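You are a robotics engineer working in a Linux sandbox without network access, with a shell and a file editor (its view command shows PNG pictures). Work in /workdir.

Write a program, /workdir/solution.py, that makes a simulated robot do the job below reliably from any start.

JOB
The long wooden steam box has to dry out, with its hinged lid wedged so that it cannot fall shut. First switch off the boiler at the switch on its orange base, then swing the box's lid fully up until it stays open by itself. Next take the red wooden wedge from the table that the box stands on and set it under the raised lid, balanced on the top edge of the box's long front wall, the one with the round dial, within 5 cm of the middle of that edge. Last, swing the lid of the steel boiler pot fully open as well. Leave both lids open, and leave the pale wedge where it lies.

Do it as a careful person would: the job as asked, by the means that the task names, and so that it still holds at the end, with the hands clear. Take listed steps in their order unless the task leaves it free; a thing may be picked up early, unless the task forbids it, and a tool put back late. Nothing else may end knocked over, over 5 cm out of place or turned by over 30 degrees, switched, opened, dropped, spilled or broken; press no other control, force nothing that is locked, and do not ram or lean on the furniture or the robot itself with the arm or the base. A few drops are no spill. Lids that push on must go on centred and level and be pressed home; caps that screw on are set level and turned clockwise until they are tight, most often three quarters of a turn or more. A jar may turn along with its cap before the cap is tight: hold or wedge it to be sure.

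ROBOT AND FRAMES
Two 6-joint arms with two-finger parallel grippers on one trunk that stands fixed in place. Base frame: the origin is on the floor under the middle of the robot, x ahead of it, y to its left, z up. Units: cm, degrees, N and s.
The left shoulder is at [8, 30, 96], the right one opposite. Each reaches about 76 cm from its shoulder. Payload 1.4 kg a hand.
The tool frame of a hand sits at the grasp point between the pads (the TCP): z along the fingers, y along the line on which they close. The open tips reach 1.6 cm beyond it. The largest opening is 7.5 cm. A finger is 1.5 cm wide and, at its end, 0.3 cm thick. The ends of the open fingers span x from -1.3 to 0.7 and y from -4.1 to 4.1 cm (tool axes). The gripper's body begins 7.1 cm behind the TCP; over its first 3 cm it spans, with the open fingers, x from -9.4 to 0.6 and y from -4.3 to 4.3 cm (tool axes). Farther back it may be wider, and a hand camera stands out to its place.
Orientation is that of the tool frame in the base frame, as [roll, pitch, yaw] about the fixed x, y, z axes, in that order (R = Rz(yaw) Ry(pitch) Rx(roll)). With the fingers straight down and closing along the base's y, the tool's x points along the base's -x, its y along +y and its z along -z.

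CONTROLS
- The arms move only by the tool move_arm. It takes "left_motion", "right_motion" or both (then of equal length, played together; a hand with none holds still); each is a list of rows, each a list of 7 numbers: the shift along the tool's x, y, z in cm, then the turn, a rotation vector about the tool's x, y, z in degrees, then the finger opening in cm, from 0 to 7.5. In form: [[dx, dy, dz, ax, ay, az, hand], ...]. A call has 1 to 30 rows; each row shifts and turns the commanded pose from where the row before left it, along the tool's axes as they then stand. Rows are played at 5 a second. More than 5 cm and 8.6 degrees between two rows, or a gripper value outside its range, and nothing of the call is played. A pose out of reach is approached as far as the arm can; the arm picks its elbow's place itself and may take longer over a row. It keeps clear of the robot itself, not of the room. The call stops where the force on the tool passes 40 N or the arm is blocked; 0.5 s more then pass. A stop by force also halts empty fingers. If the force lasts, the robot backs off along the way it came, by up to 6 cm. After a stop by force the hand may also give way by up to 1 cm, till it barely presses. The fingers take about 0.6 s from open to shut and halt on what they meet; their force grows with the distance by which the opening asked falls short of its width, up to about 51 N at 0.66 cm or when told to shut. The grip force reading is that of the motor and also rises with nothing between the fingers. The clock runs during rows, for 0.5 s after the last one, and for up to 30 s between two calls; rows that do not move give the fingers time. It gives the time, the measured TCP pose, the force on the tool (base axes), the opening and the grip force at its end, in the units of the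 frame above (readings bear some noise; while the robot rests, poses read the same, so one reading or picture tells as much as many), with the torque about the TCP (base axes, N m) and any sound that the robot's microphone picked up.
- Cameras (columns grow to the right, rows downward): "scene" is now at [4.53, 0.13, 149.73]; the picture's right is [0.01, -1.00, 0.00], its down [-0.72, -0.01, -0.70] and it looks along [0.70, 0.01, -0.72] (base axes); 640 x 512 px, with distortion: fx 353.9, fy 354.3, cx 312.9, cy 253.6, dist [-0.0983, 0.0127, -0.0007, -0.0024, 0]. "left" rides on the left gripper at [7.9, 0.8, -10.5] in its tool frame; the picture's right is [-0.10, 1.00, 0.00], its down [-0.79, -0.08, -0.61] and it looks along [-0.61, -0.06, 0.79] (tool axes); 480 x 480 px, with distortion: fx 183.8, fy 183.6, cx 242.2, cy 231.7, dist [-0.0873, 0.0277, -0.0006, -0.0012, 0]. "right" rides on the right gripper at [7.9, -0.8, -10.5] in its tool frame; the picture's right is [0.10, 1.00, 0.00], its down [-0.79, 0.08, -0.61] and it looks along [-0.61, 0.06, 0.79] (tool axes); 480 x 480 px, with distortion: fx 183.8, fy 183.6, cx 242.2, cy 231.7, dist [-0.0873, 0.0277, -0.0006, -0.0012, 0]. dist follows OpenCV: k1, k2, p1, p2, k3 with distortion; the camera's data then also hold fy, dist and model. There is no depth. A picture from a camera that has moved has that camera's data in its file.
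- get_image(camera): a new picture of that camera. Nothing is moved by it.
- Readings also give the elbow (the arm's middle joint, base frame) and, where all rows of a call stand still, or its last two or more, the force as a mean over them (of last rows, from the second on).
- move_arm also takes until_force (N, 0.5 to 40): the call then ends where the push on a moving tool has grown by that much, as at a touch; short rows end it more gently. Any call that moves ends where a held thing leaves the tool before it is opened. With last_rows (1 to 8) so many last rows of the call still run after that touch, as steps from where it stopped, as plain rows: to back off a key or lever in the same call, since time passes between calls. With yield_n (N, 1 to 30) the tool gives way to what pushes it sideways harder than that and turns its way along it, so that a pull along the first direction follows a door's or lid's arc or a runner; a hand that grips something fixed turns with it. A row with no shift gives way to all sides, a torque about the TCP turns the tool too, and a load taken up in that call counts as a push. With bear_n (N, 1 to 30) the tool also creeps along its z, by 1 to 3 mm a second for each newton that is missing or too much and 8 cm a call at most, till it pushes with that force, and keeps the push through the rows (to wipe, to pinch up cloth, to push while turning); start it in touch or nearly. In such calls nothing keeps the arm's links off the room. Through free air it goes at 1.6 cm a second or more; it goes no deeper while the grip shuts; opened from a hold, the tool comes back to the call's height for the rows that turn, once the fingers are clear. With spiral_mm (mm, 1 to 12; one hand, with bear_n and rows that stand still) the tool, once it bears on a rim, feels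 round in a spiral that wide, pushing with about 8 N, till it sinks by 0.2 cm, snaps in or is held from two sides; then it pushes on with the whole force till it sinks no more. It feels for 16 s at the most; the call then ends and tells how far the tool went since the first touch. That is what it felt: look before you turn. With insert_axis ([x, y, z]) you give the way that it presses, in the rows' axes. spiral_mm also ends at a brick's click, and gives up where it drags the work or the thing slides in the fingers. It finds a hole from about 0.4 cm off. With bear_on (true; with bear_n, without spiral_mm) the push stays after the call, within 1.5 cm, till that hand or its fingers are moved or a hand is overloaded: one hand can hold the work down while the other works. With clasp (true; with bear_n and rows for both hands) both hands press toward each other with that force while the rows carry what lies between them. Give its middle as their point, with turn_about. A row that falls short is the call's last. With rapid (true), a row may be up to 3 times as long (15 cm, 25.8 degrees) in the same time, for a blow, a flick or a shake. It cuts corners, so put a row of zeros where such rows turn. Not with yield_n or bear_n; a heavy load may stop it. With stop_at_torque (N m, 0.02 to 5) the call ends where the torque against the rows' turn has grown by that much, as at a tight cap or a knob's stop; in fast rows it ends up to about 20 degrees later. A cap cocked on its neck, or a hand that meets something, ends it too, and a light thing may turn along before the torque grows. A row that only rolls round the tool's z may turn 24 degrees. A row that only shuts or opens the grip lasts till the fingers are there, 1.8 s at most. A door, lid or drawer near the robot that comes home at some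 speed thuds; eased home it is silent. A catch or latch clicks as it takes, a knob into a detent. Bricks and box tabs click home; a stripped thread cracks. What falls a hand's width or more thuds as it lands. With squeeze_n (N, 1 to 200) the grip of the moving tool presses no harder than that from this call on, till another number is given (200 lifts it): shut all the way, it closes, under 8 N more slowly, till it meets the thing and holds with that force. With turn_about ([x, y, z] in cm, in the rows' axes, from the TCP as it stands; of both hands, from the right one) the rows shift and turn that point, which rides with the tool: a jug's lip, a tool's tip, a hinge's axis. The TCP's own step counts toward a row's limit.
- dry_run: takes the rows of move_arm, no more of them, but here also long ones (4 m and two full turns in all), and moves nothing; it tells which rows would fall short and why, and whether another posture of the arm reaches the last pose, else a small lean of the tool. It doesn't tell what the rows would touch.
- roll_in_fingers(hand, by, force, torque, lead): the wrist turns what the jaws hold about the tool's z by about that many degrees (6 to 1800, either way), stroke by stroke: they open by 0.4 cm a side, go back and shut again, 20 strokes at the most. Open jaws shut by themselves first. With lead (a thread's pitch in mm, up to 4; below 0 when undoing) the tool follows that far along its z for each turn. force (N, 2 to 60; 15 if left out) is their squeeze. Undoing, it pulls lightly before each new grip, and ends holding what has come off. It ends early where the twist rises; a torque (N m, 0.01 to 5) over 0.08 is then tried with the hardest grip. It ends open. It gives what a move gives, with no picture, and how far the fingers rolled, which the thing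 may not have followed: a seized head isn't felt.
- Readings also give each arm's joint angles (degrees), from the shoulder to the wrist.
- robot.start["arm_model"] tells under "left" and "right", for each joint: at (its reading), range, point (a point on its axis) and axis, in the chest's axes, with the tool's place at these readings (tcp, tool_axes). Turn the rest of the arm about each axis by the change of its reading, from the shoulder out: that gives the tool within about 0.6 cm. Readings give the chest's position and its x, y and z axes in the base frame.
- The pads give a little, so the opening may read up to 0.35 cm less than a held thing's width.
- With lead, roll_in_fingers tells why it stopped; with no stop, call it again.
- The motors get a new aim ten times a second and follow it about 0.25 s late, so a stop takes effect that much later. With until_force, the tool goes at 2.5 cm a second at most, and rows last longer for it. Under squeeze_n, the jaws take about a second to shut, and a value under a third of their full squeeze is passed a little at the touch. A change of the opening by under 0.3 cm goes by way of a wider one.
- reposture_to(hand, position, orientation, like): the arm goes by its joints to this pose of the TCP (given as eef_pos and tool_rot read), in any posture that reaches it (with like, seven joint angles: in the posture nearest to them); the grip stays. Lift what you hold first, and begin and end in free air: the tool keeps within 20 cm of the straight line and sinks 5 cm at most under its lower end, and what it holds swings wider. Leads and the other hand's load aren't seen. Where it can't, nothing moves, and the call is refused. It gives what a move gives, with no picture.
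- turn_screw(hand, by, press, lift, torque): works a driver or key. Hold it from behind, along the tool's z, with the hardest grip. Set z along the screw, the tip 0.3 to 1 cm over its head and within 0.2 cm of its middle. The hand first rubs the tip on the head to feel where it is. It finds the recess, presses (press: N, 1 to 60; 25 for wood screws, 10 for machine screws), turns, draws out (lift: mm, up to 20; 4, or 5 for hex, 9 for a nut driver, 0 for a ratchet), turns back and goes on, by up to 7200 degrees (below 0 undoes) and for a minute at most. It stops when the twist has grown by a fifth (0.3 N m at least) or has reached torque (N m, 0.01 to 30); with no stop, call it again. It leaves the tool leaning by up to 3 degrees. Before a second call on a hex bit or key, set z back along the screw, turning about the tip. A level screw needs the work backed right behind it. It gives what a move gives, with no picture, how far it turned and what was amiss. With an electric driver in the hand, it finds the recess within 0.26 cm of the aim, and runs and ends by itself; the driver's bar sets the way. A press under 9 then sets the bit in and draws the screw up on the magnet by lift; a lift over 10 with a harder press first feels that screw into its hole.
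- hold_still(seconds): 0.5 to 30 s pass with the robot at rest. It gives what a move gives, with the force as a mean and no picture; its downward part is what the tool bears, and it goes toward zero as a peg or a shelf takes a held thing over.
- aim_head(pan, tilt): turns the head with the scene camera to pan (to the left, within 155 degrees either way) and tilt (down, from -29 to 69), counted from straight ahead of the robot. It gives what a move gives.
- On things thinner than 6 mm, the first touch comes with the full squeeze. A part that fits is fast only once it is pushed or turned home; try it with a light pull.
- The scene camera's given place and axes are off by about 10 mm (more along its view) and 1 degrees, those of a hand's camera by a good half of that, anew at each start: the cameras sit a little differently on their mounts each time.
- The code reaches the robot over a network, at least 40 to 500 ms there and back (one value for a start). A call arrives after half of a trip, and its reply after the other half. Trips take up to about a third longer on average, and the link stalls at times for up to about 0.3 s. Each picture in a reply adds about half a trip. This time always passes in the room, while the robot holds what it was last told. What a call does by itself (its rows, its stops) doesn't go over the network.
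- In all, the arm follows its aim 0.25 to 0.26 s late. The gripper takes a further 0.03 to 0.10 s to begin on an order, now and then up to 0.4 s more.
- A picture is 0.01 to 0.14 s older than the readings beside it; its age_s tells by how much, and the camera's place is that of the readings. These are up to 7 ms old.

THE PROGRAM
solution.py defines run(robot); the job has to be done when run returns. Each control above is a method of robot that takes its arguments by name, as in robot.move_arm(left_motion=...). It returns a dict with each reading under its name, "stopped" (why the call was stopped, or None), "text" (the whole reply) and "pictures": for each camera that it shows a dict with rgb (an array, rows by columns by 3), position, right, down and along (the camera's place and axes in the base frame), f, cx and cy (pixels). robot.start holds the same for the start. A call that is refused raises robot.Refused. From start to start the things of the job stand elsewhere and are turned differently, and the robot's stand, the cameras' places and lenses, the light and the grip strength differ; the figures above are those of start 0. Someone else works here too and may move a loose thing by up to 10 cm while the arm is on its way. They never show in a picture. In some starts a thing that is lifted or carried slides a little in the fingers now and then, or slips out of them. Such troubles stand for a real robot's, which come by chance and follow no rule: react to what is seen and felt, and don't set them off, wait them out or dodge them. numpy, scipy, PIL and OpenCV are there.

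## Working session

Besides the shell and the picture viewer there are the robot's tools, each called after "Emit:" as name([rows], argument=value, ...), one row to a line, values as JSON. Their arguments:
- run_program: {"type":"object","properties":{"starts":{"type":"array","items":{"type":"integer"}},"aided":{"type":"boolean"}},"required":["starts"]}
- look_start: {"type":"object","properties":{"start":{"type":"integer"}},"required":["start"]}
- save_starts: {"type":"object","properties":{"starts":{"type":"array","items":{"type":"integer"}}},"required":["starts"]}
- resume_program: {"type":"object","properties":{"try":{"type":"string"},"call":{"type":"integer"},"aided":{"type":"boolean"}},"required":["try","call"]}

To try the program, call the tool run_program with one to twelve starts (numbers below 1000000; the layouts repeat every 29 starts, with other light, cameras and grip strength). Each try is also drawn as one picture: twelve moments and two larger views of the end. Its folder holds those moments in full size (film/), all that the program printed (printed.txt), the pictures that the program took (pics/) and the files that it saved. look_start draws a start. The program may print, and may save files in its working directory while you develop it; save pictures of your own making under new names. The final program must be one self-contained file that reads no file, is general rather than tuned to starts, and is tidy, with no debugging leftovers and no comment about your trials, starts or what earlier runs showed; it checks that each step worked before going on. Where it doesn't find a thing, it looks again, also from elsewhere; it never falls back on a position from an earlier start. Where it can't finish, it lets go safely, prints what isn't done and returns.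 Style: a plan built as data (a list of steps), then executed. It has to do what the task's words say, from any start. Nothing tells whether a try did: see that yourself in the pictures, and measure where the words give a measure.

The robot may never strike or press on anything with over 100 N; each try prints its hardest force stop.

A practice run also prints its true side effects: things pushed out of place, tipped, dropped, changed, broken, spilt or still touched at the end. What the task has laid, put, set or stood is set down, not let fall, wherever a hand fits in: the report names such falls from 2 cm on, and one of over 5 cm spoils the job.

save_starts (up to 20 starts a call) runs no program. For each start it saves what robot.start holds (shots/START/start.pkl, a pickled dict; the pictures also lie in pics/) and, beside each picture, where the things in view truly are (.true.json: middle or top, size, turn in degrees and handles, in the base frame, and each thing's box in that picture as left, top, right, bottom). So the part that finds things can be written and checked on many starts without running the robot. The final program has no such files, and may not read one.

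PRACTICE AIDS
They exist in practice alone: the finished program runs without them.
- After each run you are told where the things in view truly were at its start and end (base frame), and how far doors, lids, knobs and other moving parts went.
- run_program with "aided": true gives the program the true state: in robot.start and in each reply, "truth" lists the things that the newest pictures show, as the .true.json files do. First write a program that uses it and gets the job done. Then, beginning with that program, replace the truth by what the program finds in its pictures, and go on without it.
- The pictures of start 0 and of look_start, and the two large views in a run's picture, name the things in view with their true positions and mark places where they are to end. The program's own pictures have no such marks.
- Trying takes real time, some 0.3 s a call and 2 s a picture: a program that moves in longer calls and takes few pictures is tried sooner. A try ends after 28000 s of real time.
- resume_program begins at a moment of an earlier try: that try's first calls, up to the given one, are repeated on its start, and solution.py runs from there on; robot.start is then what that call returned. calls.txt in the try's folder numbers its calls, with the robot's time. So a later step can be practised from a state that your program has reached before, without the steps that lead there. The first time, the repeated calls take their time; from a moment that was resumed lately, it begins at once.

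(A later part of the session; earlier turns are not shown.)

```bash
cd /workdir/dev; cat steps.py
```

```text
# ---------------------------------------------------------------- the bench


def survey(cell):
    """Find the bench, if need be with the hands drawn back and the head turned."""
    for turn in (None, 0, 35, -70, 105, -140):
        if turn == 0:
            for hand in cell.hands:
                hand.play([hand.arm.solve(pose(attitude(20), (27, 42 * hand.outward, 98)), hand.aim)])
        if turn is not None:
            cell.call("aim_head", pan=float(np.clip(cell.readings["head pan, tilt"][0] + turn, -120, 120)), tilt=50)
        if find_bench(cell, cell.scene()):
            break
    else:
        raise Failed("the steam box and its boiler are nowhere in view")
    hand = cell.hand = cell.nearest_hands(np.zeros(3))[0]
    camera = cell.look()[1]
    cell.box = pose(p=-hand.error(hand.joints)[:3]) @ cell.box
    hand.learn(camera)


def bench_is_known(cell):
    return bool(cell.hand.sightings)


# --------------------------------------------------------------- the switch


def switch_ways(cell, hand):
    for heading, lean in itertools.product((0, -20, 20), (45, 30)):
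        poses = [cell.boiler @ pose(attitude(lean, 0, heading), SWITCH_PIVOT + (x, 0, z)) @ pose(p=(-0.6, 0, -TIP))
                 for x, z in ((-7, 7), (-2.6, 3.4), (-2.6, -0.9))]
        yield poses, poses


def switch_off(cell):
    """Press the lever down with the tips of the shut fingers, little by little, till it clicks."""
    clear, above, pressed = cell.choose(apply(cell.boiler, SWITCH_PIVOT), switch_ways)
    hand = cell.hand
    cell.travel(clear)
    cell.look()
    try:
        hand.move(above, above, opening=0.6, pace=1.5)
        cell.look()
        hand.settle(above, 0.2)
        with contextlib.suppress(Stopped):
            for height, force in ((1.6, 1), (1.2, 1), (0.8, 1), (0.4, 1), (0, 1), (0, 2), (0, 4), (0, 7)):
                hand.move(raised(pressed, height), force=-force * Z, pace=0.4)
                note('press', height, force, difference(hand.pose, pressed), TRUTH.get('steam boiler switch', {}).get('now'), cell.readings[hand.side + '_ft_force'])  #D
                if "click" in str(cell.readings.get("heard")):
                    break
    finally:
        hand.move(above, clear, pace=1.5)
        hand.grip(WIDEST)


def switch_is_off(cell):
    backdrop = moved(BOILER, np.eye(4), traced=False)
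    for view, camera in cell.sights():
        score, angle = max((Outline(view, [lever(angle)] + backdrop, inv(cell.boiler) @ camera, 2).score(), angle)
                           for angle in (SWITCH_ON, SWITCH_OFF))
        note('switch', angle, round(score, 2))  #D
        if score > 0.4:
            cell.switch = angle
            return angle == SWITCH_OFF
    raise Failed("no camera shows how the switch stands")


# ----------------------------------------------------------------- the lids

Station = namedtuple("Station", "angle pose opening way load pause")
HOOK_DEPTH = 1.9
EASY_STRAIN = 7.8  # degrees; a joint that comes to rest much farther from its aim counts as blocked
EASY_LOAD = 6.0    # N; under more, the hand pauses only at the beginning of each phase


def lid_stations(frame, lid, roll, headings, last_lean, drift):
    """Where the hand has to be, and how it pushes, at angle after angle of a lid.

    At first the upper finger lifts the bar from below. At the handover the jaws narrow, so that the
    lower finger takes the lid's edge; that finger's tip then pushes the underside up to the stop,
    drifting along it by `drift` cm on the way.
    """
    angles, leans = np.transpose(lid.leans + [(80, last_lean)])
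    handover, past_bar = angles[-2], np.interp(110, angles + leans, angles)
    _, side, finger = (rot(Y, -handover) @ attitude(leans[-2], 0, headings[0])).T
    edge = np.array([lid.front, 0, lid.underside])
    edge[1] = (lid.bar - edge) @ side / side[1]
    under = HOOK_DEPTH + (lid.bar - edge) @ finger

    def station(number, angle, opening=WIDEST, hooked=False):
        lean = np.interp(angle, angles, leans)
        heading = np.interp(angle, (past_bar, lid.travel), headings)
        down, _, ahead = attitude(lean, 0, heading).T
        if hooked:
            touch, along, above = lid.bar, TIP - HOOK_DEPTH, opening / 2 + 0.55 + lid.radius
        elif lean + angle < 90:
            touch, along, above = edge, TIP - under, -opening / 2
        else:
            touch, along, above = edge + under * unit(finger * (1, 1, 0)), TIP, -opening / 2
        touch = apply(lid.swing(angle), touch + np.interp(angle, (70, lid.travel), (0, drift)) * Y)
        tangent = np.cross(Y, touch - lid.hinge)
        way = unit(unit(tangent) - 0.5 * hooked * down)
        place = pose(attitude(lean, roll, heading), touch - along * ahead + above * down) @ pose(p=0.4 * X)
        load = lid.torque(angle) / (way @ tangent)
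        return Station(angle, frame @ place, opening, frame[:3, :3] @ way, load, number < 2 or load < EASY_LOAD)

    return ([station(k, angle, hooked=True) for k, angle in enumerate(np.linspace(0, handover, 6))]
            + [station(k, angle, lid.jaws[k]) for k, angle in enumerate(np.linspace(handover, past_bar, 5))]
            + [station(k, angle) for k, angle in enumerate(np.linspace(past_bar, lid.travel, 10))])


def lid_ways(lid, cell, hand):
    """Ways to open a lid: square to the hinge if possible, else askew, to gain reach or to spare the wrist."""
    shoulder = apply(inv(cell.box @ cell.frame(lid)), hand.arm.points[1])
    bearing = np.clip(math.degrees(math.atan2(-shoulder[1], lid.hinge[0] - shoulder[0])), -25, 25)

    def stations_from(hold, last_lean=88, drift=0):
        roll, heading, offset = hold
        return lid_stations(cell.frame(lid) @ pose(p=offset * Y), lid, roll, (heading, bearing), last_lean, drift)

    def strain(hold):
        station = stations_from(hold)[4]
        route, force = hand.route([station.pose]), cell.box[:3, :3] @ station.way * station.load
        return np.abs(hand.arm.strain(route[0], force)).max(initial=EASY_STRAIN) if route else np.inf

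    holds = itertools.product((90 * hand.outward, -90 * hand.outward),
                              (0, 8 * hand.outward, 15 * hand.outward, bearing / 2, bearing),
                              {-lid.leeway, lid.leeway})
    endings = (88, 0), (96, 0), (104, 0), (104, math.copysign(3.5 * lid.leeway, shoulder[1]))
    for margin, hold, ending in itertools.product((1.5, 0.4), sorted(holds, key=strain), endings):
        stations = stations_from(hold, *ending)
        clear, before, hooked = (raised(stations[0].pose, -0.5) @ pose(p=-back * Z) for back in (8, 3.5, 0))
        entry = [hand.within_reach(clear), before, hooked]
        farther = pose(p=margin * cell.frame(lid)[:3, :3] @ unit(lid.bar - shoulder))
        quiet('way', np.array([*hold, margin, *ending, strain(hold)]).round(1))  #D
        yield (entry, stations), entry + [farther @ station.pose for station in stations]


def follow(hand, stations, passed):
    """Lead a lid through stations, stroke by stroke, with no more force than it needs to keep up."""
    extra, stroke = 0.0, []
    for station in stations:
        stroke.append(station)
        if not station.pause:
            continue
        for _ in range(6):
            try:
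                hand.move(*(s.pose for s in stroke), force=[max(s.load + extra, 0) * s.way for s in stroke],
                          opening=[s.opening for s in stroke], pace=0.9)
            except Stopped as stop:
                if "force" in str(stop):
                    raise
                stroke = list(itertools.dropwhile(lambda s: abs(s.opening - hand.width) > 2, stroke)) or [station]
                continue
            lag = difference(station.pose, hand.pose)[:3] @ station.way
            note('lid %.0f' % station.angle, true_now(BOX_LID), true_now(POT_LID), 'F %.1f lag %.1f' % (station.load + extra, lag), difference(hand.pose, station.pose).round(1), hand.width, hand.push.round(), 'lead %.1f' % np.abs(hand.aim - hand.joints).max())  #D
            extra = max(extra + 0.7 * float(np.clip(lag, -2, 3)), -station.load)
            passed += stroke
            stroke = [station]
            if lag < 1.2:
                break
        else:
            raise Failed("the lid does not give")
        stroke = []


def push_home(hand, last):
    """Ease a lid against its stop. Returns by how much the finger has stayed short of it."""
    with contextlib.suppress(Stopped):
        for past, force in ((-0.3, 0), (0, 0.5), (0.2, 1.5), (0.4, 3)):
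            before = hand.pose
            hand.move(pose(p=past * last.way) @ last.pose, force=(last.load + force) * last.way, pace=0.7)
            note('home', past, true_now(BOX_LID), true_now(POT_LID), difference(hand.pose, last.pose), hand.push.round())  #D
            if past >= 0 and (hand.push @ last.way > 15 or difference(hand.pose, before)[:3] @ last.way < 0.15):
                break
    return difference(last.pose, hand.pose)[:3] @ last.way


def open_lid(cell, lid):
    (clear, before, hooked), stations = cell.choose(apply(cell.frame(lid), lid.bar), functools.partial(lid_ways, lid))
    hand, last = cell.hand, stations[-1]
    if cell.angles[lid] > 45:
        stations = [station for station in stations if station.angle > cell.angles[lid] - 12]
        cell.travel(pose(p=-4 * stations[0].way) @ stations[0].pose)
    else:
        cell.travel(clear)
        cell.look()
        hand.move(before, pace=1.5)
        cell.look()
        hand.settle(before, 0.2)
        hand.move(hooked, pace=0.8)
        cell.look()
        hand.settle(hooked, 0.2)
    passed = []
    try:
        follow(hand, stations[:-1], passed)
    except Failed:
        for station in reversed(passed):
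            hand.move(station.pose, force=0.5 * station.load * station.way, opening=station.opening, pace=0.9)
        if stations[0].angle == 0:
            hand.move(hooked, clear, pace=1)
        raise
    short = push_home(hand, last)
    hand.move(pose(p=-8 * last.way) @ last.pose, pace=1.5)
    cell.angles[lid] = lid.travel
    cell.travel(clear)
    if short > 1:
        raise Failed("the lid ended short of its stop")


def lid_is_open(cell, lid):
    """Look for the lid's outline at the angles where it can stand by itself; at any other it falls shut."""
    seen = []
    for view, camera in cell.sights():
        fits = [(Outline(view, moved(lid.solids, cell.frame(lid) @ lid.swing(angle)), camera, 2, 0).sharpness(), angle)
                for angle in np.arange(lid.travel, 60, -2.5)]
        note('angle', [int(100 * f) for f, _ in fits])  #D
        if fits[0][0] > max(0.5, max(fits)[0] - 0.06):
            cell.angles[lid] = lid.travel
            return True
        seen += fits
    score, angle = max(seen, default=(0, 0))
    if score == 0:
        raise Failed("no camera shows how the lid stands")
    cell.angles[lid] = angle if score > 0.55 else 0.0
    return False


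# ---------------------------------------------------------------- the wedge

WALL_MIDDLE = np.array([WALL_THICKNESS / 2, 0, WALL_HEIGHT])
# The fingertips' x, z and lean before and after they tip the wedge over, toward the wall or away from it.
TIP_INWARD, TIP_OUTWARD = [(-5.1, 1.4, 8), (-3.0, 2.5, 18)], [(-2.2, 1.6, 30), (-4.3, 2.6, 30)]
Grasp = namedtuple("Grasp", "hold opening roll way_out target")


def find_wedge(cell):
    """Look for the red wedge from where the hand is, then from the head, then from along the bench."""
    cell.wedge = seen_wedge(cell)
    for place in ((-6, 16, 22), (-6, -10, 22), (3, 0, 24)):
        if cell.wedge is None:
            outlook = pose(attitude(20, 90 * cell.hand.outward), place)
            if cell.hand.route([outlook]):
                cell.travel(outlook)
                cell.wedge = seen_wedge(cell)
    if cell.wedge is None:
        raise Failed("the red wedge is nowhere on the bench")


def wall_places(cell, hand):
    """The wedge along the wall, the nearer way round first; a little to the arm's side, to spare its reach."""
    aside = np.clip(apply(inv(cell.box), hand.arm.points[1])[1] / 12, -2, 2)
    places = [pose(rot(Z, end), WALL_MIDDLE + aside * Y) @ pose(p=0.7 * Y) for end in (0, 180)]
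    return places if cell.wedge.pose[1, 1] > 0 else places[::-1]


def wedge_ways(rolls, cell, hand):
    """Grasps across the wedge: the roomiest first, and among those the most upright."""
    shape, lying = cell.wedge
    obstacles = [solid for solid in cell.solids() + RACK if solid.corners[:, 2].max() > lying[2, 3] + 1]
    width, tip_height = np.ptp(shape.corners[:, 0]), 1.2 if shape in WEDGE_ON_SIDE else 0.3
    grasps = []
    for roll, tilt, lean, spare in itertools.product(rolls, range(-36, 37, 12), range(-28, 29, 4), (2.0, 1.2)):
        hold = pose(rot(X, tilt) @ attitude(lean, roll))
        tips = apply(hold, [(x, y * (width + spare) / 2, TIP) for x in (-0.6, 0.6) for y in (-1, 1)])
        hold[:3, 3] = -tips[:, 0].mean(), 0.6 + abs(lean) / 16 - tips[:, 1].mean(), tip_height - tips[:, 2].min()
        room = gap(apply(lying @ hold, hand_points(width + spare)), obstacles)
        merit = min(room, 0.8) + 0.3 * spare - 0.035 * abs(lean) - 0.04 * abs(tilt) + 0.1 * (roll > 0)
        if room > -0.2:
            grasps.append((merit, (hold, width + spare, roll, rot(Y, -lean) @ Z)))
    grasps.sort(key=lambda entry: -entry[0])
    for target, (_, parts) in itertools.product(wall_places(cell, hand), grasps[:40]):
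        grasp = Grasp(*parts, target)
        yield grasp, [raised(lying @ grasp.hold, 4), lying @ grasp.hold, hand.within_reach(target @ grasp.hold)]


def drawing_ways(cell, hand):
    back = cell.wedge.shape.moved(cell.wedge.pose)
    over = apply(cell.wedge.pose, 5 * Z) - 0.3 * X
    touch = over - back.hit(over, -Z[None])[0].clip(max=4) * Z
    for roll in (90, -90):
        poses = [pose(attitude(26, roll), touch + (x, 0, z)) @ pose(p=-TIP * Z)
                 for x, z in ((-3, 7), (0, 1.2), (0, 0), (-1.8, 0))]
        yield poses, poses


def draw_from_wall(cell):
    """Where no finger fits between the wedge and the wall, slide it out under the tips of the shut fingers."""
    clear, above, touching, drawn = cell.choose(cell.wedge.pose[:3, 3], drawing_ways)
    hand = cell.hand
    cell.travel(clear)
    cell.look()
    hand.move(above, above, opening=0, pace=1.5)
    hand.settle(above, 0.2)
    hand.move(touching, drawn, force=-3 * Z, pace=0.4)
    hand.move(clear, pace=1)


def take_wedge(cell):
    """Come down on the wedge in stages, each with a new look, and start over if it has moved."""
    for _ in range(4):
        find_wedge(cell)
        if -0.75 < cell.wedge.pose[0, 3] + np.ptp(cell.wedge.shape.corners[:, 0]) / 2 < 0.5:
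            draw_from_wall(cell)
            continue
        grasp = cell.choose(cell.wedge.pose[:3, 3], functools.partial(wedge_ways, (90, -90)))
        hand = cell.hand
        hand.grip(grasp.opening)
        cell.travel(hand.within_reach(cell.wedge.pose @ pose(p=9 * grasp.way_out) @ grasp.hold))
        if not wedge_stayed(cell, cell.look(), 2.0, WEDGE_LYING):
            continue
        grasp = cell.first_way(hand, functools.partial(wedge_ways, [grasp.roll]))
        if grasp is None:
            continue
        above = raised(cell.wedge.pose @ grasp.hold, cell.wedge.shape.corners[:, 2].max() + 0.4)
        hand.move(above, opening=grasp.opening, pace=1.2)
        if wedge_stayed(cell, cell.glance(), 0.9):
            break
        hand.move(above @ pose(p=-5 * Z))
    else:
        raise Failed("the wedge does not stay where it was seen")
    goal = cell.wedge.pose @ grasp.hold
    note('grasp', goal[:3, 3], goal[:3, 2], grasp.opening)  #D
    hand.settle(raised(goal, above[2, 3] - goal[2, 3]))
    hand.slide(goal)
    hand.settle(goal)
    if not wedge_stayed(cell, cell.glance(), 1.2):
        raise Failed("the wedge is no longer between the fingers")
    hand.grip(np.ptp(cell.wedge.shape.corners[:, 0]) + 0.6)
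    hand.grip(0)
    note('gripped', hand.width, true_wedge())  #D
    if hand.width < 0.7:
        raise Failed("the fingers shut on nothing")
    return grasp


def wedge_stayed(cell, sight, within, shapes=None):
    before = cell.wedge
    cell.wedge = spot_wedge(cell, *sight, shapes or [before.shape])
    return cell.wedge is not None and np.linalg.norm(difference(cell.wedge.pose, before.pose)[:3]) < within


def wedge_in_hand(cell, held):
    """See how the wedge now sits in the fingers, given how it sat; both as poses in the tool's frame."""
    hand, shape = cell.hand, cell.wedge.shape
    if hand.width < 0.7:
        raise Failed("the wedge slipped out of the fingers")
    view = hand.picture()
    camera = cell.locate(view.behind(shape.moved(inv(hand.mount) @ held)))
    tool = camera @ inv(hand.mount)
    motion, score = register(view, [shape.moved(tool @ held)], camera, apply(tool, TIP / 2 * Z),
                             (0.3, 0.7, 0.4), (8, 5, 2), cell.solids())
    note('in hand', keep('held', view, [shape.moved(motion @ tool @ held)] + moved(cell.solids(), np.eye(4), False), camera), round(score, 2), difference(inv(tool) @ motion @ tool @ held, held), 'at', (motion @ tool @ held)[:3, 3], rotvec((motion @ tool @ held)[:3, :3]), 'true', true_wedge(), hand.width)  #D
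    return inv(tool) @ motion @ tool @ held if score > 0.4 else held


def lay_flat(cell, grasp):
    """Stand a wedge that was taken on its side on the table, and tip it onto its sole between loosened fingers."""
    hand, (shape, lying) = cell.hand, cell.wedge
    sole_corner, back_corner = apply(grasp.target, shape.corners[:2])
    upright, y = grasp.target[:3, :3] @ attitude(0, grasp.roll), np.clip(lying[1, 3], 6, 18)
    level = WALL_HEIGHT + 5 if lying[2, 3] > 1 else 3.5
    via, stood, tipped = (pose(rot(Y, -lean) @ upright, (x, y, z)) @ pose(p=-TIP * Z) for x, z, lean in
                          [(-4, level, 18), *(TIP_INWARD if sole_corner[0] > back_corner[0] else TIP_OUTWARD)])
    hand.move(hand.within_reach(raised(hand.pose, via[2, 3] - hand.pose[2, 3])), via, raised(stood, 0.6), pace=1)
    hand.settle(raised(stood, 0.6))
    hand.slide(stood)
    note('stood', true_wedge(), difference(hand.pose, stood))  #D
    hand.grip(hand.width + 1.1)
    hand.move(tipped, pace=0.4)
    note('tipped', true_wedge(), difference(hand.pose, tipped))  #D
    hand.move(tipped @ pose(p=-6 * Z), pace=1)


def carry(cell, grasp, held):
    """Lift the wedge beside the wall, away from the table's edge, and follow the wall's top to its middle."""
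    hand, (shape, lying) = cell.hand, cell.wedge
    lifted = pose(p=3 * lying[:3, :3] @ grasp.way_out) @ hand.pose
    aside = np.clip(lying[1, 3], -21, 21) - grasp.target[1, 3]
    across, over = (placing(hand, held, pose(p=(0, y, 2.5)) @ grasp.target) for y in (aside, 0))
    inward = np.clip(-apply(lifted @ held, shape.corners)[:, 0].max() - 1.9, 0, 2)
    beside = hand.within_reach(pose(p=(inward, 0, over[2, 3] - lifted[2, 3])) @ lifted)
    hand.move(lifted, beside, across, over, pace=1.5)


def set_wedge(cell):
    grasp = take_wedge(cell)
    for _ in range(2):
        if cell.wedge.shape in WEDGE_ON_SIDE:
            lay_flat(cell, grasp)
            grasp = take_wedge(cell)
    hand, target = cell.hand, grasp.target
    taken = hand.pose
    held = inv(taken) @ cell.wedge.pose
    askew = np.degrees(np.cross(held[:3, 0], Y)) * np.sign(held[1, 0])
    held = pose(rot(askew / 2) @ held[:3, :3], held[:3, 3] * (1, 0, 1))  # the pads centre it and half right it
    try:
        carry(cell, grasp, held)
        for height in (0.9, 0.5):
            held = wedge_in_hand(cell, held)
            goal = placing(hand, held, raised(target, height))
            hand.slide(goal)
            hand.settle(goal)
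        for depth in (0.4, 0.8, 1.0):
            hand.slide(raised(goal, -depth), pace=0.3)
            note('down', difference(hand.pose @ held, target), true_wedge(), hand.aim - hand.joints)  #D
    except Failed:
        if hand.width > 0.7:
            hand.move(raised(taken, hand.pose[2, 3] - taken[2, 3]), taken, pace=1)
        raise
    hand.grip(hand.width + 0.7)
    hand.grip(hand.width + 2)
    note('released', true_wedge())  #D
    hand.slide(hand.within_reach(raised(hand.pose, 4.5)))
    cell.wedge = Wedge(cell.wedge.shape, target)


def placing(hand, held, target):
    """The hand's pose that brings the held wedge to the target, as level as the arm can."""
    return hand.within_reach(target @ inv(held), target[:3, 3])


def wedge_is_set(cell):
    cell.wedge = seen_wedge(cell)
    return cell.wedge is not None and np.all(np.abs(cell.wedge.pose[:3, 3] - WALL_MIDDLE) < (0.7, 3.6, 0.5))


# ----------------------------------------------------------------- the plan

Step = namedtuple("Step", "name act check arguments", defaults=[()])
PLAN = [
    Step("find the steam box and the boiler", survey, bench_is_known),
    Step("switch off the boiler", switch_off, switch_is_off),
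    Step("swing the box's lid fully up", open_lid, lid_is_open, (BOX_LID,)),
    Step("set the red wedge on the box's front wall", set_wedge, wedge_is_set),
    Step("swing the pot's lid fully open", open_lid, lid_is_open, (POT_LID,)),
]
ATTEMPTS = 4


def let_go(cell):
    """Open the working hand and back it out along its fingers."""
    hand = cell.hand
    if hand.opening < 4:
        hand.grip(4.2)
    hand.move(hand.within_reach(hand.pose @ pose(p=-5 * Z)), pace=1.5)


def attempt(purpose, action, *arguments):
    """What an action returns, or False, with the reason printed, where it fails."""
    try:
        return action(*arguments)
    except (Failed, ValueError, cv2.error) as failure:
        print(f"Trying to {purpose}: {failure}.")
        note('FAILED', purpose, failure)  #D
        return False


def perform(cell, step):
    for _ in range(ATTEMPTS):
        note('==', step.name)  #D
        if attempt(step.name, step.act, cell, *step.arguments) is False:
            attempt("let go", let_go, cell)
        if attempt(step.name, step.check, cell, *step.arguments):
            return True
        print('check failed', step.name)  #D
    return False


def run(robot):
    cell = Cell(robot)
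    done = list(itertools.takewhile(functools.partial(perform, cell), PLAN))
    attempt("draw back", cell.rest)
    note('== review')  #D
    for step in done[:-1]:
        if not attempt("take a last look", step.check, cell, *step.arguments):
            print(f"Done, but not seen to hold at the end: {step.name}.")
    for step in PLAN[len(done):]:
        print(f"Not done: {step.name}.")
```

```bash
cd /workdir/dev; cat head.py model.py cell.py
```

```text
"""Leave the steam box to dry: boiler off, box lid up, red wedge on the front wall, pot lid open.

The box, the boiler and the wedge are known by their shapes and found by fitting their outlines to the
pictures. Each picture from a hand also tells that hand how far it truly is from where its motors place
it. PLAN, at the end, lists the steps; each is done, checked by sight and, if need be, tried again.
"""

# ---------------------------------------------------- the things, in cm
# The box's frame has its origin on the table under the middle of the front wall, x into the box
# and y along it. The boiler's frame has its origin on the table under the pot, x away from the switch.

PINE, PLY, BEECH, TABLE = (240, 215, 180), (200, 160, 115), (235, 175, 115), (220, 190, 150)
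YELLOW, WHITE, BLACK, GREY = (250, 215, 40), (255, 255, 255), (35, 32, 32), (55, 55, 58)
ORANGE, RED, PADAUK = (240, 115, 45), (225, 45, 45), (180, 65, 45)
STEEL, DULL_STEEL = (150, 150, 152), (130, 125, 125)
YELLOWS = (19, 125, 110), (30, 255, 255)
ORANGES = (8, 150, 90), (13, 255, 255)
REDS = (0, 130, 50), (9, 255, 255)

TABLE_HEIGHT, TABLE_EDGE = 72.4, -6.1
WALL_HEIGHT, WALL_THICKNESS = 12.6, 1.8
LABEL, BOILER_FACE = np.array([0, 12, 7.6]), np.array([-8, 0, 5.5])
BOILER_SIDE = (12, -41, 0)  # where its short hose has the boiler stand, give or take a few cm
SWITCH_PIVOT, SWITCH_ON, SWITCH_OFF = np.array([-13.0, 0, 4.8]), 23, -27

BOX = [
    block((0, WALL_THICKNESS), (-26, 26), (0, WALL_HEIGHT), PLY),
    block((22.2, 24), (-26, 26), (0, WALL_HEIGHT), PLY),
    block((1.8, 22.2), (-26, -24.2), (0, WALL_HEIGHT), PLY),
    block((1.8, 22.2), (24.2, 26), (0, WALL_HEIGHT), PLY),
    block((1, 23), (-25, 25), (0, WALL_THICKNESS), PLY, traced=False),
    block((-0.03, 0), (6, 18), (6.36, 8.8), YELLOW),
    block((-0.1, 0), (-22.95, -17.05), (6.25, 9), BLACK),
    rod((0, -11, 7.14), (-1.87, -11, 7.14), 3.2, BLACK, sides=32),
    rod((0, -11, 7.14), (-1.9, -11, 7.14), 3.05, WHITE, sides=32),
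    block((TABLE_EDGE, 29), (-54.9, 27.1), (-2.2, 0), TABLE),
]
RACK = [rod((1.8, y, 4), (22.2, y, 4), 0.6, sides=8) for y in range(-18, 19, 9)]
BOILER = [
    rod((0, 0, 6), (0, 0, 21.5), 7.97, DULL_STEEL, sides=40),
    rod((0, 0, 0.3), (0, 0, 6.3), 9.95, ORANGE, sides=32),
    block((-11.4, -5), (-5.8, 5.8), (0.3, 8.8), ORANGE),
    block((-12.95, -11), (-2.45, 2.45), (1, 8.6), BLACK),
]
# The wedge's frame is on its sole, under its centre of mass, with y toward the thick end.
WEDGE = Solid([(x, y, z) for x in (-1.5, 1.5)
               for y, z in ((3.65, 0), (3.65, 2.2), (-6.35, 0), (-6.35, 0.22))], PADAUK)
WEDGE_FLAT = [WEDGE, WEDGE.moved(about(0.74 * Z, rot(rot(X, 5.6) @ Y, 180)))]
WEDGE_ON_SIDE = [WEDGE.moved(pose(rot(Z, 5.6 * side) @ rot(Y, 90 * side), (-0.74 * side, 0, 1.5))) for side in (1, -1)]
WEDGE_LYING = WEDGE_FLAT + WEDGE_ON_SIDE
# Where it can lie (the table, the front wall, the box's floor and rack): height, extent and how far out of level.
SURFACES = [(level, block(xs, ys, (level, level + 2)), tilt) for level, xs, ys, tilt in (
    (0, (TABLE_EDGE, 29), (-54.9, 27.1), 1),
    (WALL_HEIGHT, (0.8, 1.0), (-26, 26), 1),
    (WALL_THICKNESS, (3, 21), (-23, 23), 1),
    (3.6, (3, 21), (-23, 23), 10))]


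class Lid:
    """A hinged lid with a bar handle, described shut in its owner's frame."""

    def __init__(self, plate, front, underside, hinge, bar, posts, radius, colour, travel, weight, friction,
                 leans, jaws):
        self.front, self.underside, self.radius, self.travel = front, underside, radius, travel
        self.weight, self.friction = weight, friction  # as torques about the hinge, in N cm
        self.leans = leans                             # (angle, lean): keeps the lower finger off the rim
        self.jaws = jaws                               # openings that keep the upper finger off plate and bar
        self.leeway = max(posts - 3.5, 0)              # how far from its middle the bar may be lifted
        self.hinge, self.bar = np.array(hinge, float), np.array(bar, float)
        self.solids = plate + [rod(self.bar - (posts + radius) * Y, self.bar + (posts + radius) * Y, radius, colour)]
        self.solids += [rod((bar[0], y, underside + 0.3), (bar[0], y, bar[2]), 0.5, colour) for y in (-posts, posts)]

    def swing(self, angle):
        return about(self.hinge, rot(Y, angle))

    def torque(self, angle):
        return self.weight * math.cos(math.radians(angle)) + self.friction


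BOX_LID = Lid([block((0, 24), (-26, 26), (12.8, 14.5), PINE)]
              + [block((20.1, 24), (y, y + 5), (14.5, 14.65), STEEL) for y in (-20, 15)],
              front=0, underside=12.7, hinge=(24.35, 0, 14.5), bar=(3.05, 0, 18.1),
              posts=6, radius=0.65, colour=BEECH, travel=105, weight=150, friction=40,
              leans=[(0, 50), (7, 47), (22, 56)], jaws=(3.8, 3.8, 3.8, 3.8, 4.2))
POT_LID = Lid([rod((0, 0, 21.5), (0, 0, 22.1), 8.05, STEEL, sides=40)],
              front=-8.05, underside=21.5, hinge=(8.8, 0, 22.1), bar=(-3.75, 0, 25.4),
              posts=2.45, radius=0.5, colour=BLACK, travel=110, weight=11, friction=6,
              leans=[(0, 42), (15, 33), (26, 44)], jaws=(3.4, 2.7, 2.7, 2.7, 3.1))


def lever(angle):
    return block((-3.5, 0), (-1, 1), (-0.36, 0.36), RED).moved(pose(rot(Y, angle), SWITCH_PIVOT))


TIP, WIDEST = 1.6, 7.5
# Cross-sections of a finger: z, from x, to x, and its inner and outer face.
FINGER = [(TIP, -0.55, 0.6, 0.02, 0.3), (-0.8, -1.7, 0.6, -0.15, 0.65), (-4.0, -4.2, 0.62, -0.05, 1.82),
          (-7.1, -9.0, 0.62, 0.0, 2.0)]


def fingers(opening, pad=0.0, colour=None, sections=FINGER):
    return [Solid([(x, side * (opening / 2 + y), z + pad) for z, x0, x1, inner, outer in pair
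                   for x in (x0 - pad, x1 + pad) for y in (inner - pad, outer + pad)], colour)
            for side in (1, -1) for pair in zip(sections, sections[1:])]


PALM = [block((-9.6, 1), (-4.6, 4.6), (-10, -5.6)), rod((-4.4, 0, -9), (-4.4, 0, -20), 3.6, sides=8)]
HAND_CAMERA = block((6, 11), (-3, 3), (-13.8, -8.8))
TRUNK = block((-20, 11), (-35, 35), (0, 97))
LINK_RADIUS = 4.0


@functools.lru_cache(maxsize=None)
def hand_points(opening):
    return wireframe(fingers(opening) + PALM + [HAND_CAMERA])


# ------------------------------------------------------------ the work cell

Wedge = namedtuple("Wedge", "shape pose")


class Cell:
    """The robot, and what it knows so far of the things before it."""

    def __init__(self, robot):
        self.robot, self.readings = robot, robot.start
        self.box = np.eye(4)     # in the base frame
        self.boiler = np.eye(4)  # like all else, in the box's frame
        self.switch = SWITCH_ON
        self.angles = {BOX_LID: 0.0, POT_LID: 0.0}
        self.wedge = None
        self.hands = [Hand(self, side) for side in ("left", "right")]
        self.hand = self.hands[0]

    def call(self, control, **arguments):
        try:
            self.readings = getattr(self.robot, control)(**arguments)
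        except self.robot.Refused as refusal:
            raise Failed(f"{control} was refused: {refusal}") from refusal
        called(self)  #D
        return self.readings

    def frame(self, lid):
        return self.boiler if lid is POT_LID else np.eye(4)

    def lid_solids(self, lid):
        return moved(lid.solids, self.frame(lid) @ lid.swing(self.angles[lid]))

    def box_solids(self):
        return BOX + self.lid_solids(BOX_LID)

    def boiler_solids(self):
        return moved(BOILER + [lever(self.switch)], self.boiler) + self.lid_solids(POT_LID)

    def solids(self):
        return self.box_solids() + self.boiler_solids()

    # -- looking

    def scene(self):
        view = View(self.robot.get_image(camera="scene")["pictures"]["scene"])
        view.blockers = [solid.moved(inv(view.pose)) for hand in self.hands for solid in hand.solids()]
        return view

    def overview(self):
        """A picture from the head, and where it was taken from."""
        view = self.scene()
        camera, score = find_camera(view, self.solids(), inv(self.box) @ view.pose, 1.3, 1.3)
        note('overview', keep('scene', view, self.solids(), camera), round(score, 2))  #D
        if score < 0.4:
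            raise Failed("the head's camera does not make out the bench")
        return view, camera

    def fit_boiler(self, view, camera, shift, turn):
        motion, score = register(view, self.boiler_solids(), camera, self.boiler[:3, 3],
                                 (shift, shift, 0), (0, 0, turn), self.box_solids(), wide=shift > 1)
        self.boiler = motion @ self.boiler
        note('boiler', round(score, 2), self.boiler[:2, 3], rotvec(self.boiler[:3, :3])[2:])  #D
        return score

    def locate(self, view):
        """Where the working hand has just taken a picture from. The hand learns from it."""
        hand, fits = self.hand, []
        for shift, turn in [(0.35, 0.9)] * bool(hand.sightings) + [(1.3, 2.5), (2, 4)]:
            camera, score = find_camera(view, self.solids(), hand.pose @ hand.mount, shift, turn)
            fits.append((camera, score - 0.07 * len(fits)))
            if score > 0.5:
                break
        camera, score = max(fits, key=lambda fit: fit[1])
        note('look', keep(hand.side, view, self.solids(), camera), [round(f[1], 2) for f in fits], difference(camera @ inv(hand.mount), hand.pose))  #D
        if score < 0.3:
            raise Failed(f"the {hand.side} camera does not make out the bench")
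        hand.learn(camera)
        if gap(camera[None, :3, 3], self.boiler_solids()) < gap(camera[None, :3, 3], BOX[:1]) + 5:
            self.fit_boiler(view, camera, 0.2, 0.7)
        return camera

    def look(self):
        """A picture from the working hand, and where it was taken from."""
        view = self.hand.picture()
        return view, self.locate(view)

    def glance(self):
        """Like look, for places too near to show much of the bench: the hand is trusted to know where it is."""
        return self.hand.picture(), self.hand.pose @ self.hand.mount

    def sights(self):
        """A look from the working hand, then one from the head; one that shows too little is left out."""
        for source in (self.look, self.overview):
            with contextlib.suppress(Failed):
                yield source()

    # -- getting about

    def nearest_hands(self, place):
        return sorted(self.hands, key=lambda hand: np.linalg.norm(hand.arm.points[1] - apply(self.box, place)))

    def first_way(self, hand, ways):
        """`ways` yields (way, its poses). Returns the first way within the hand's reach, or None."""
        trunk = [TRUNK.moved(inv(self.box))]
        n = 0  #D
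        for way, poses in ways(self, hand):
            n += 1  #D
            route = hand.route(poses)
            if route and all(hand.clearance(q, trunk) > 0 for q in route):
                note('chose', hand.side, n, np.min(route, 0).round(), np.max(route, 0).round())  #D
                return way
        return None

    def choose(self, place, ways):
        """Set the nearest hand that has a way to work at a place, and return that way."""
        for hand in self.nearest_hands(place):
            way = self.first_way(hand, ways)
            if way:
                if hand is not self.hand:
                    self.rest()
                    self.hand = hand
                    self.look()
                return way
        raise Failed("neither hand reaches there")

    def travel(self, goal):
        """Bring the working hand to a pose through free air, by a detour if need be."""
        hand, ends = self.hand, (self.hand.pose, goal)
        hand.regain_aim()
        obstacles = self.solids() + [TRUNK.moved(inv(self.box))]
        obstacles += [s.moved(inv(self.box)) for other in self.hands if other is not hand for s in other.solids()]
        if self.wedge:
            obstacles.append(self.wedge.shape.moved(self.wedge.pose))
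        for shift in DETOURS:
            route = hand.route([hand.within_reach(pose(p=shift) @ end) for end in ends if any(shift)] + [goal])
            if route:
                gaps = [hand.clearance(q, obstacles) for a, b in zip([hand.aim] + route, route)
                        for q in np.linspace(a, b, 2 + int(np.abs(b - a).max() / 4))]
                if min(gaps) > min(3, gaps[0], gaps[-1]) - 0.4:
                    note('travel', shift, np.array([gaps[0], min(gaps), gaps[-1]]))  #D
                    return hand.play(route)
        raise Failed(f"the {hand.side} hand has no free way")

    def rest(self):
        """Draw the working hand back to its own side, clear of everything."""
        if np.abs(self.hand.aim - self.hand.arm.home).max() > 1:
            self.travel(inv(self.box) @ pose(attitude(20), (33, 30 * self.hand.outward, 98)))


DETOURS = [(0, 0, 0), (-3, 0, 3), (0, 0, 7), (-7, 0, 0), (-7, 0, 9), (0, 0, 15), (-14, 0, 4)]


def find_bench(cell, view):
    """Place the box and the boiler from a picture of the head's camera. Returns whether both were seen."""
    cell.boiler = pose(p=BOILER_SIDE)
    solids, guesses = cell.solids(), []
    for hues, mark in ((YELLOWS, LABEL), (ORANGES, apply(cell.boiler, BOILER_FACE))):
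        for pixels in view.blobs(hues, 25):
            spot = view.at_height(pixels, view.pose, TABLE_HEIGHT + mark[2]).mean(0)
            if np.linalg.norm(spot[:2]) < 100:
                bearing = math.degrees(math.atan2(spot[1], spot[0]))
                boxes = [pose(rot(Z, bearing + turn), spot) @ pose(p=-mark) for turn in range(-72, 73, 6)]
                guesses.append(max(((Outline(view, solids, inv(box) @ view.pose, 8).score(7), inv(box) @ view.pose)
                                    for box in boxes), key=lambda guess: guess[0]))
    fits = []
    for _, camera in sorted(guesses, key=lambda guess: -guess[0])[:4]:
        motion, _ = register(view, solids, camera, np.array([5, -10, 8]), (2.5, 2.5, 1), (1, 1, 4))
        fits.append(find_camera(view, cell.box_solids() + moved(cell.boiler_solids(), np.eye(4), False),
                                inv(motion) @ camera, 1, 1))
        if fits[-1][1] > 0.65:
            break
    camera, score = max(fits, key=lambda fit: fit[1], default=(None, 0))
    note('bench', [round(g[0], 2) for g in guesses], [round(f[1], 2) for f in fits])  #D
    if score < 0.5:
        return False
    box = view.pose @ inv(camera)
    cell.box = pose(rot(Z, math.degrees(math.atan2(box[1, 0], box[0, 0]))), (*box[:2, 3], TABLE_HEIGHT))
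    return cell.fit_boiler(view, camera, 3, 6) > 0.4


def spot_wedge(cell, view, camera, shapes=WEDGE_LYING):
    """The red wedge in a picture, on whichever surface of the bench it lies; else None."""
    solids, fits = moved(cell.solids() + RACK, np.eye(4), traced=False), [(0, None)]
    for pixels in view.blobs(REDS, 40):
        pixels = pixels[::1 + len(pixels) // 400]
        rays = view.rays(pixels) @ camera[:3, :3].T
        depth = cast(solids, camera[:3, 3], rays)[0]
        for level, area, tilt in SURFACES:
            points = view.at_height(pixels, camera, level + 1)
            middle = points.mean(0)
            spread, axes = np.linalg.eigh(np.cov(points[:, :2].T))
            hidden = np.mean(depth < np.linalg.norm(points - camera[:3, 3], axis=1) - 0.4)
            if area.distance(middle[None])[0] > 2 or hidden > 0.4 or not 1.1 < math.sqrt(spread[1]) < 5:
                continue
            heading = math.degrees(math.atan2(-axes[0, 1], axes[1, 1]))
            for shape, end in itertools.product(shapes, (0, 180)):
                guess = pose(rot(Z, heading + end), (*middle[:2], level)) @ pose(p=(0, 0.8, 0))
                motion, score = register(view, [shape.moved(guess)], camera, middle,
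                                         (1.2, 1.2, 0.07 + 0.08 * tilt), (tilt, tilt, 8), solids)
                fitted = shape.moved(motion @ guess)
                covered = np.isfinite(fitted.hit(camera[:3, 3], rays)[0]).mean()
                quiet('wedge?', level, WEDGE_LYING.index(shape), end, round(score, 2), round(covered, 2))  #D
                if score > 0.4 and covered > 0.6:
                    merit = Outline(view, [fitted] + solids, camera, 1.5).snugness() + covered / 2 - tilt / 200
                    fits.append((merit + 0.01 * (shape is WEDGE), Wedge(shape, motion @ guess)))
    best_merit, best = max(fits, key=lambda fit: fit[0])  #D
    if best: note('wedge', keep('wedge', view, [best.shape.moved(best.pose)] + moved(solids, np.eye(4), False), camera), round(best_merit, 2), WEDGE_LYING.index(best.shape), best.pose[:3, 3], rotvec(best.pose[:3, :3]), 'true', true_wedge())  #D
    return max(fits, key=lambda fit: fit[0])[1]


def seen_wedge(cell):
    return next(filter(None, (spot_wedge(cell, *sight) for sight in cell.sights())), None)
```

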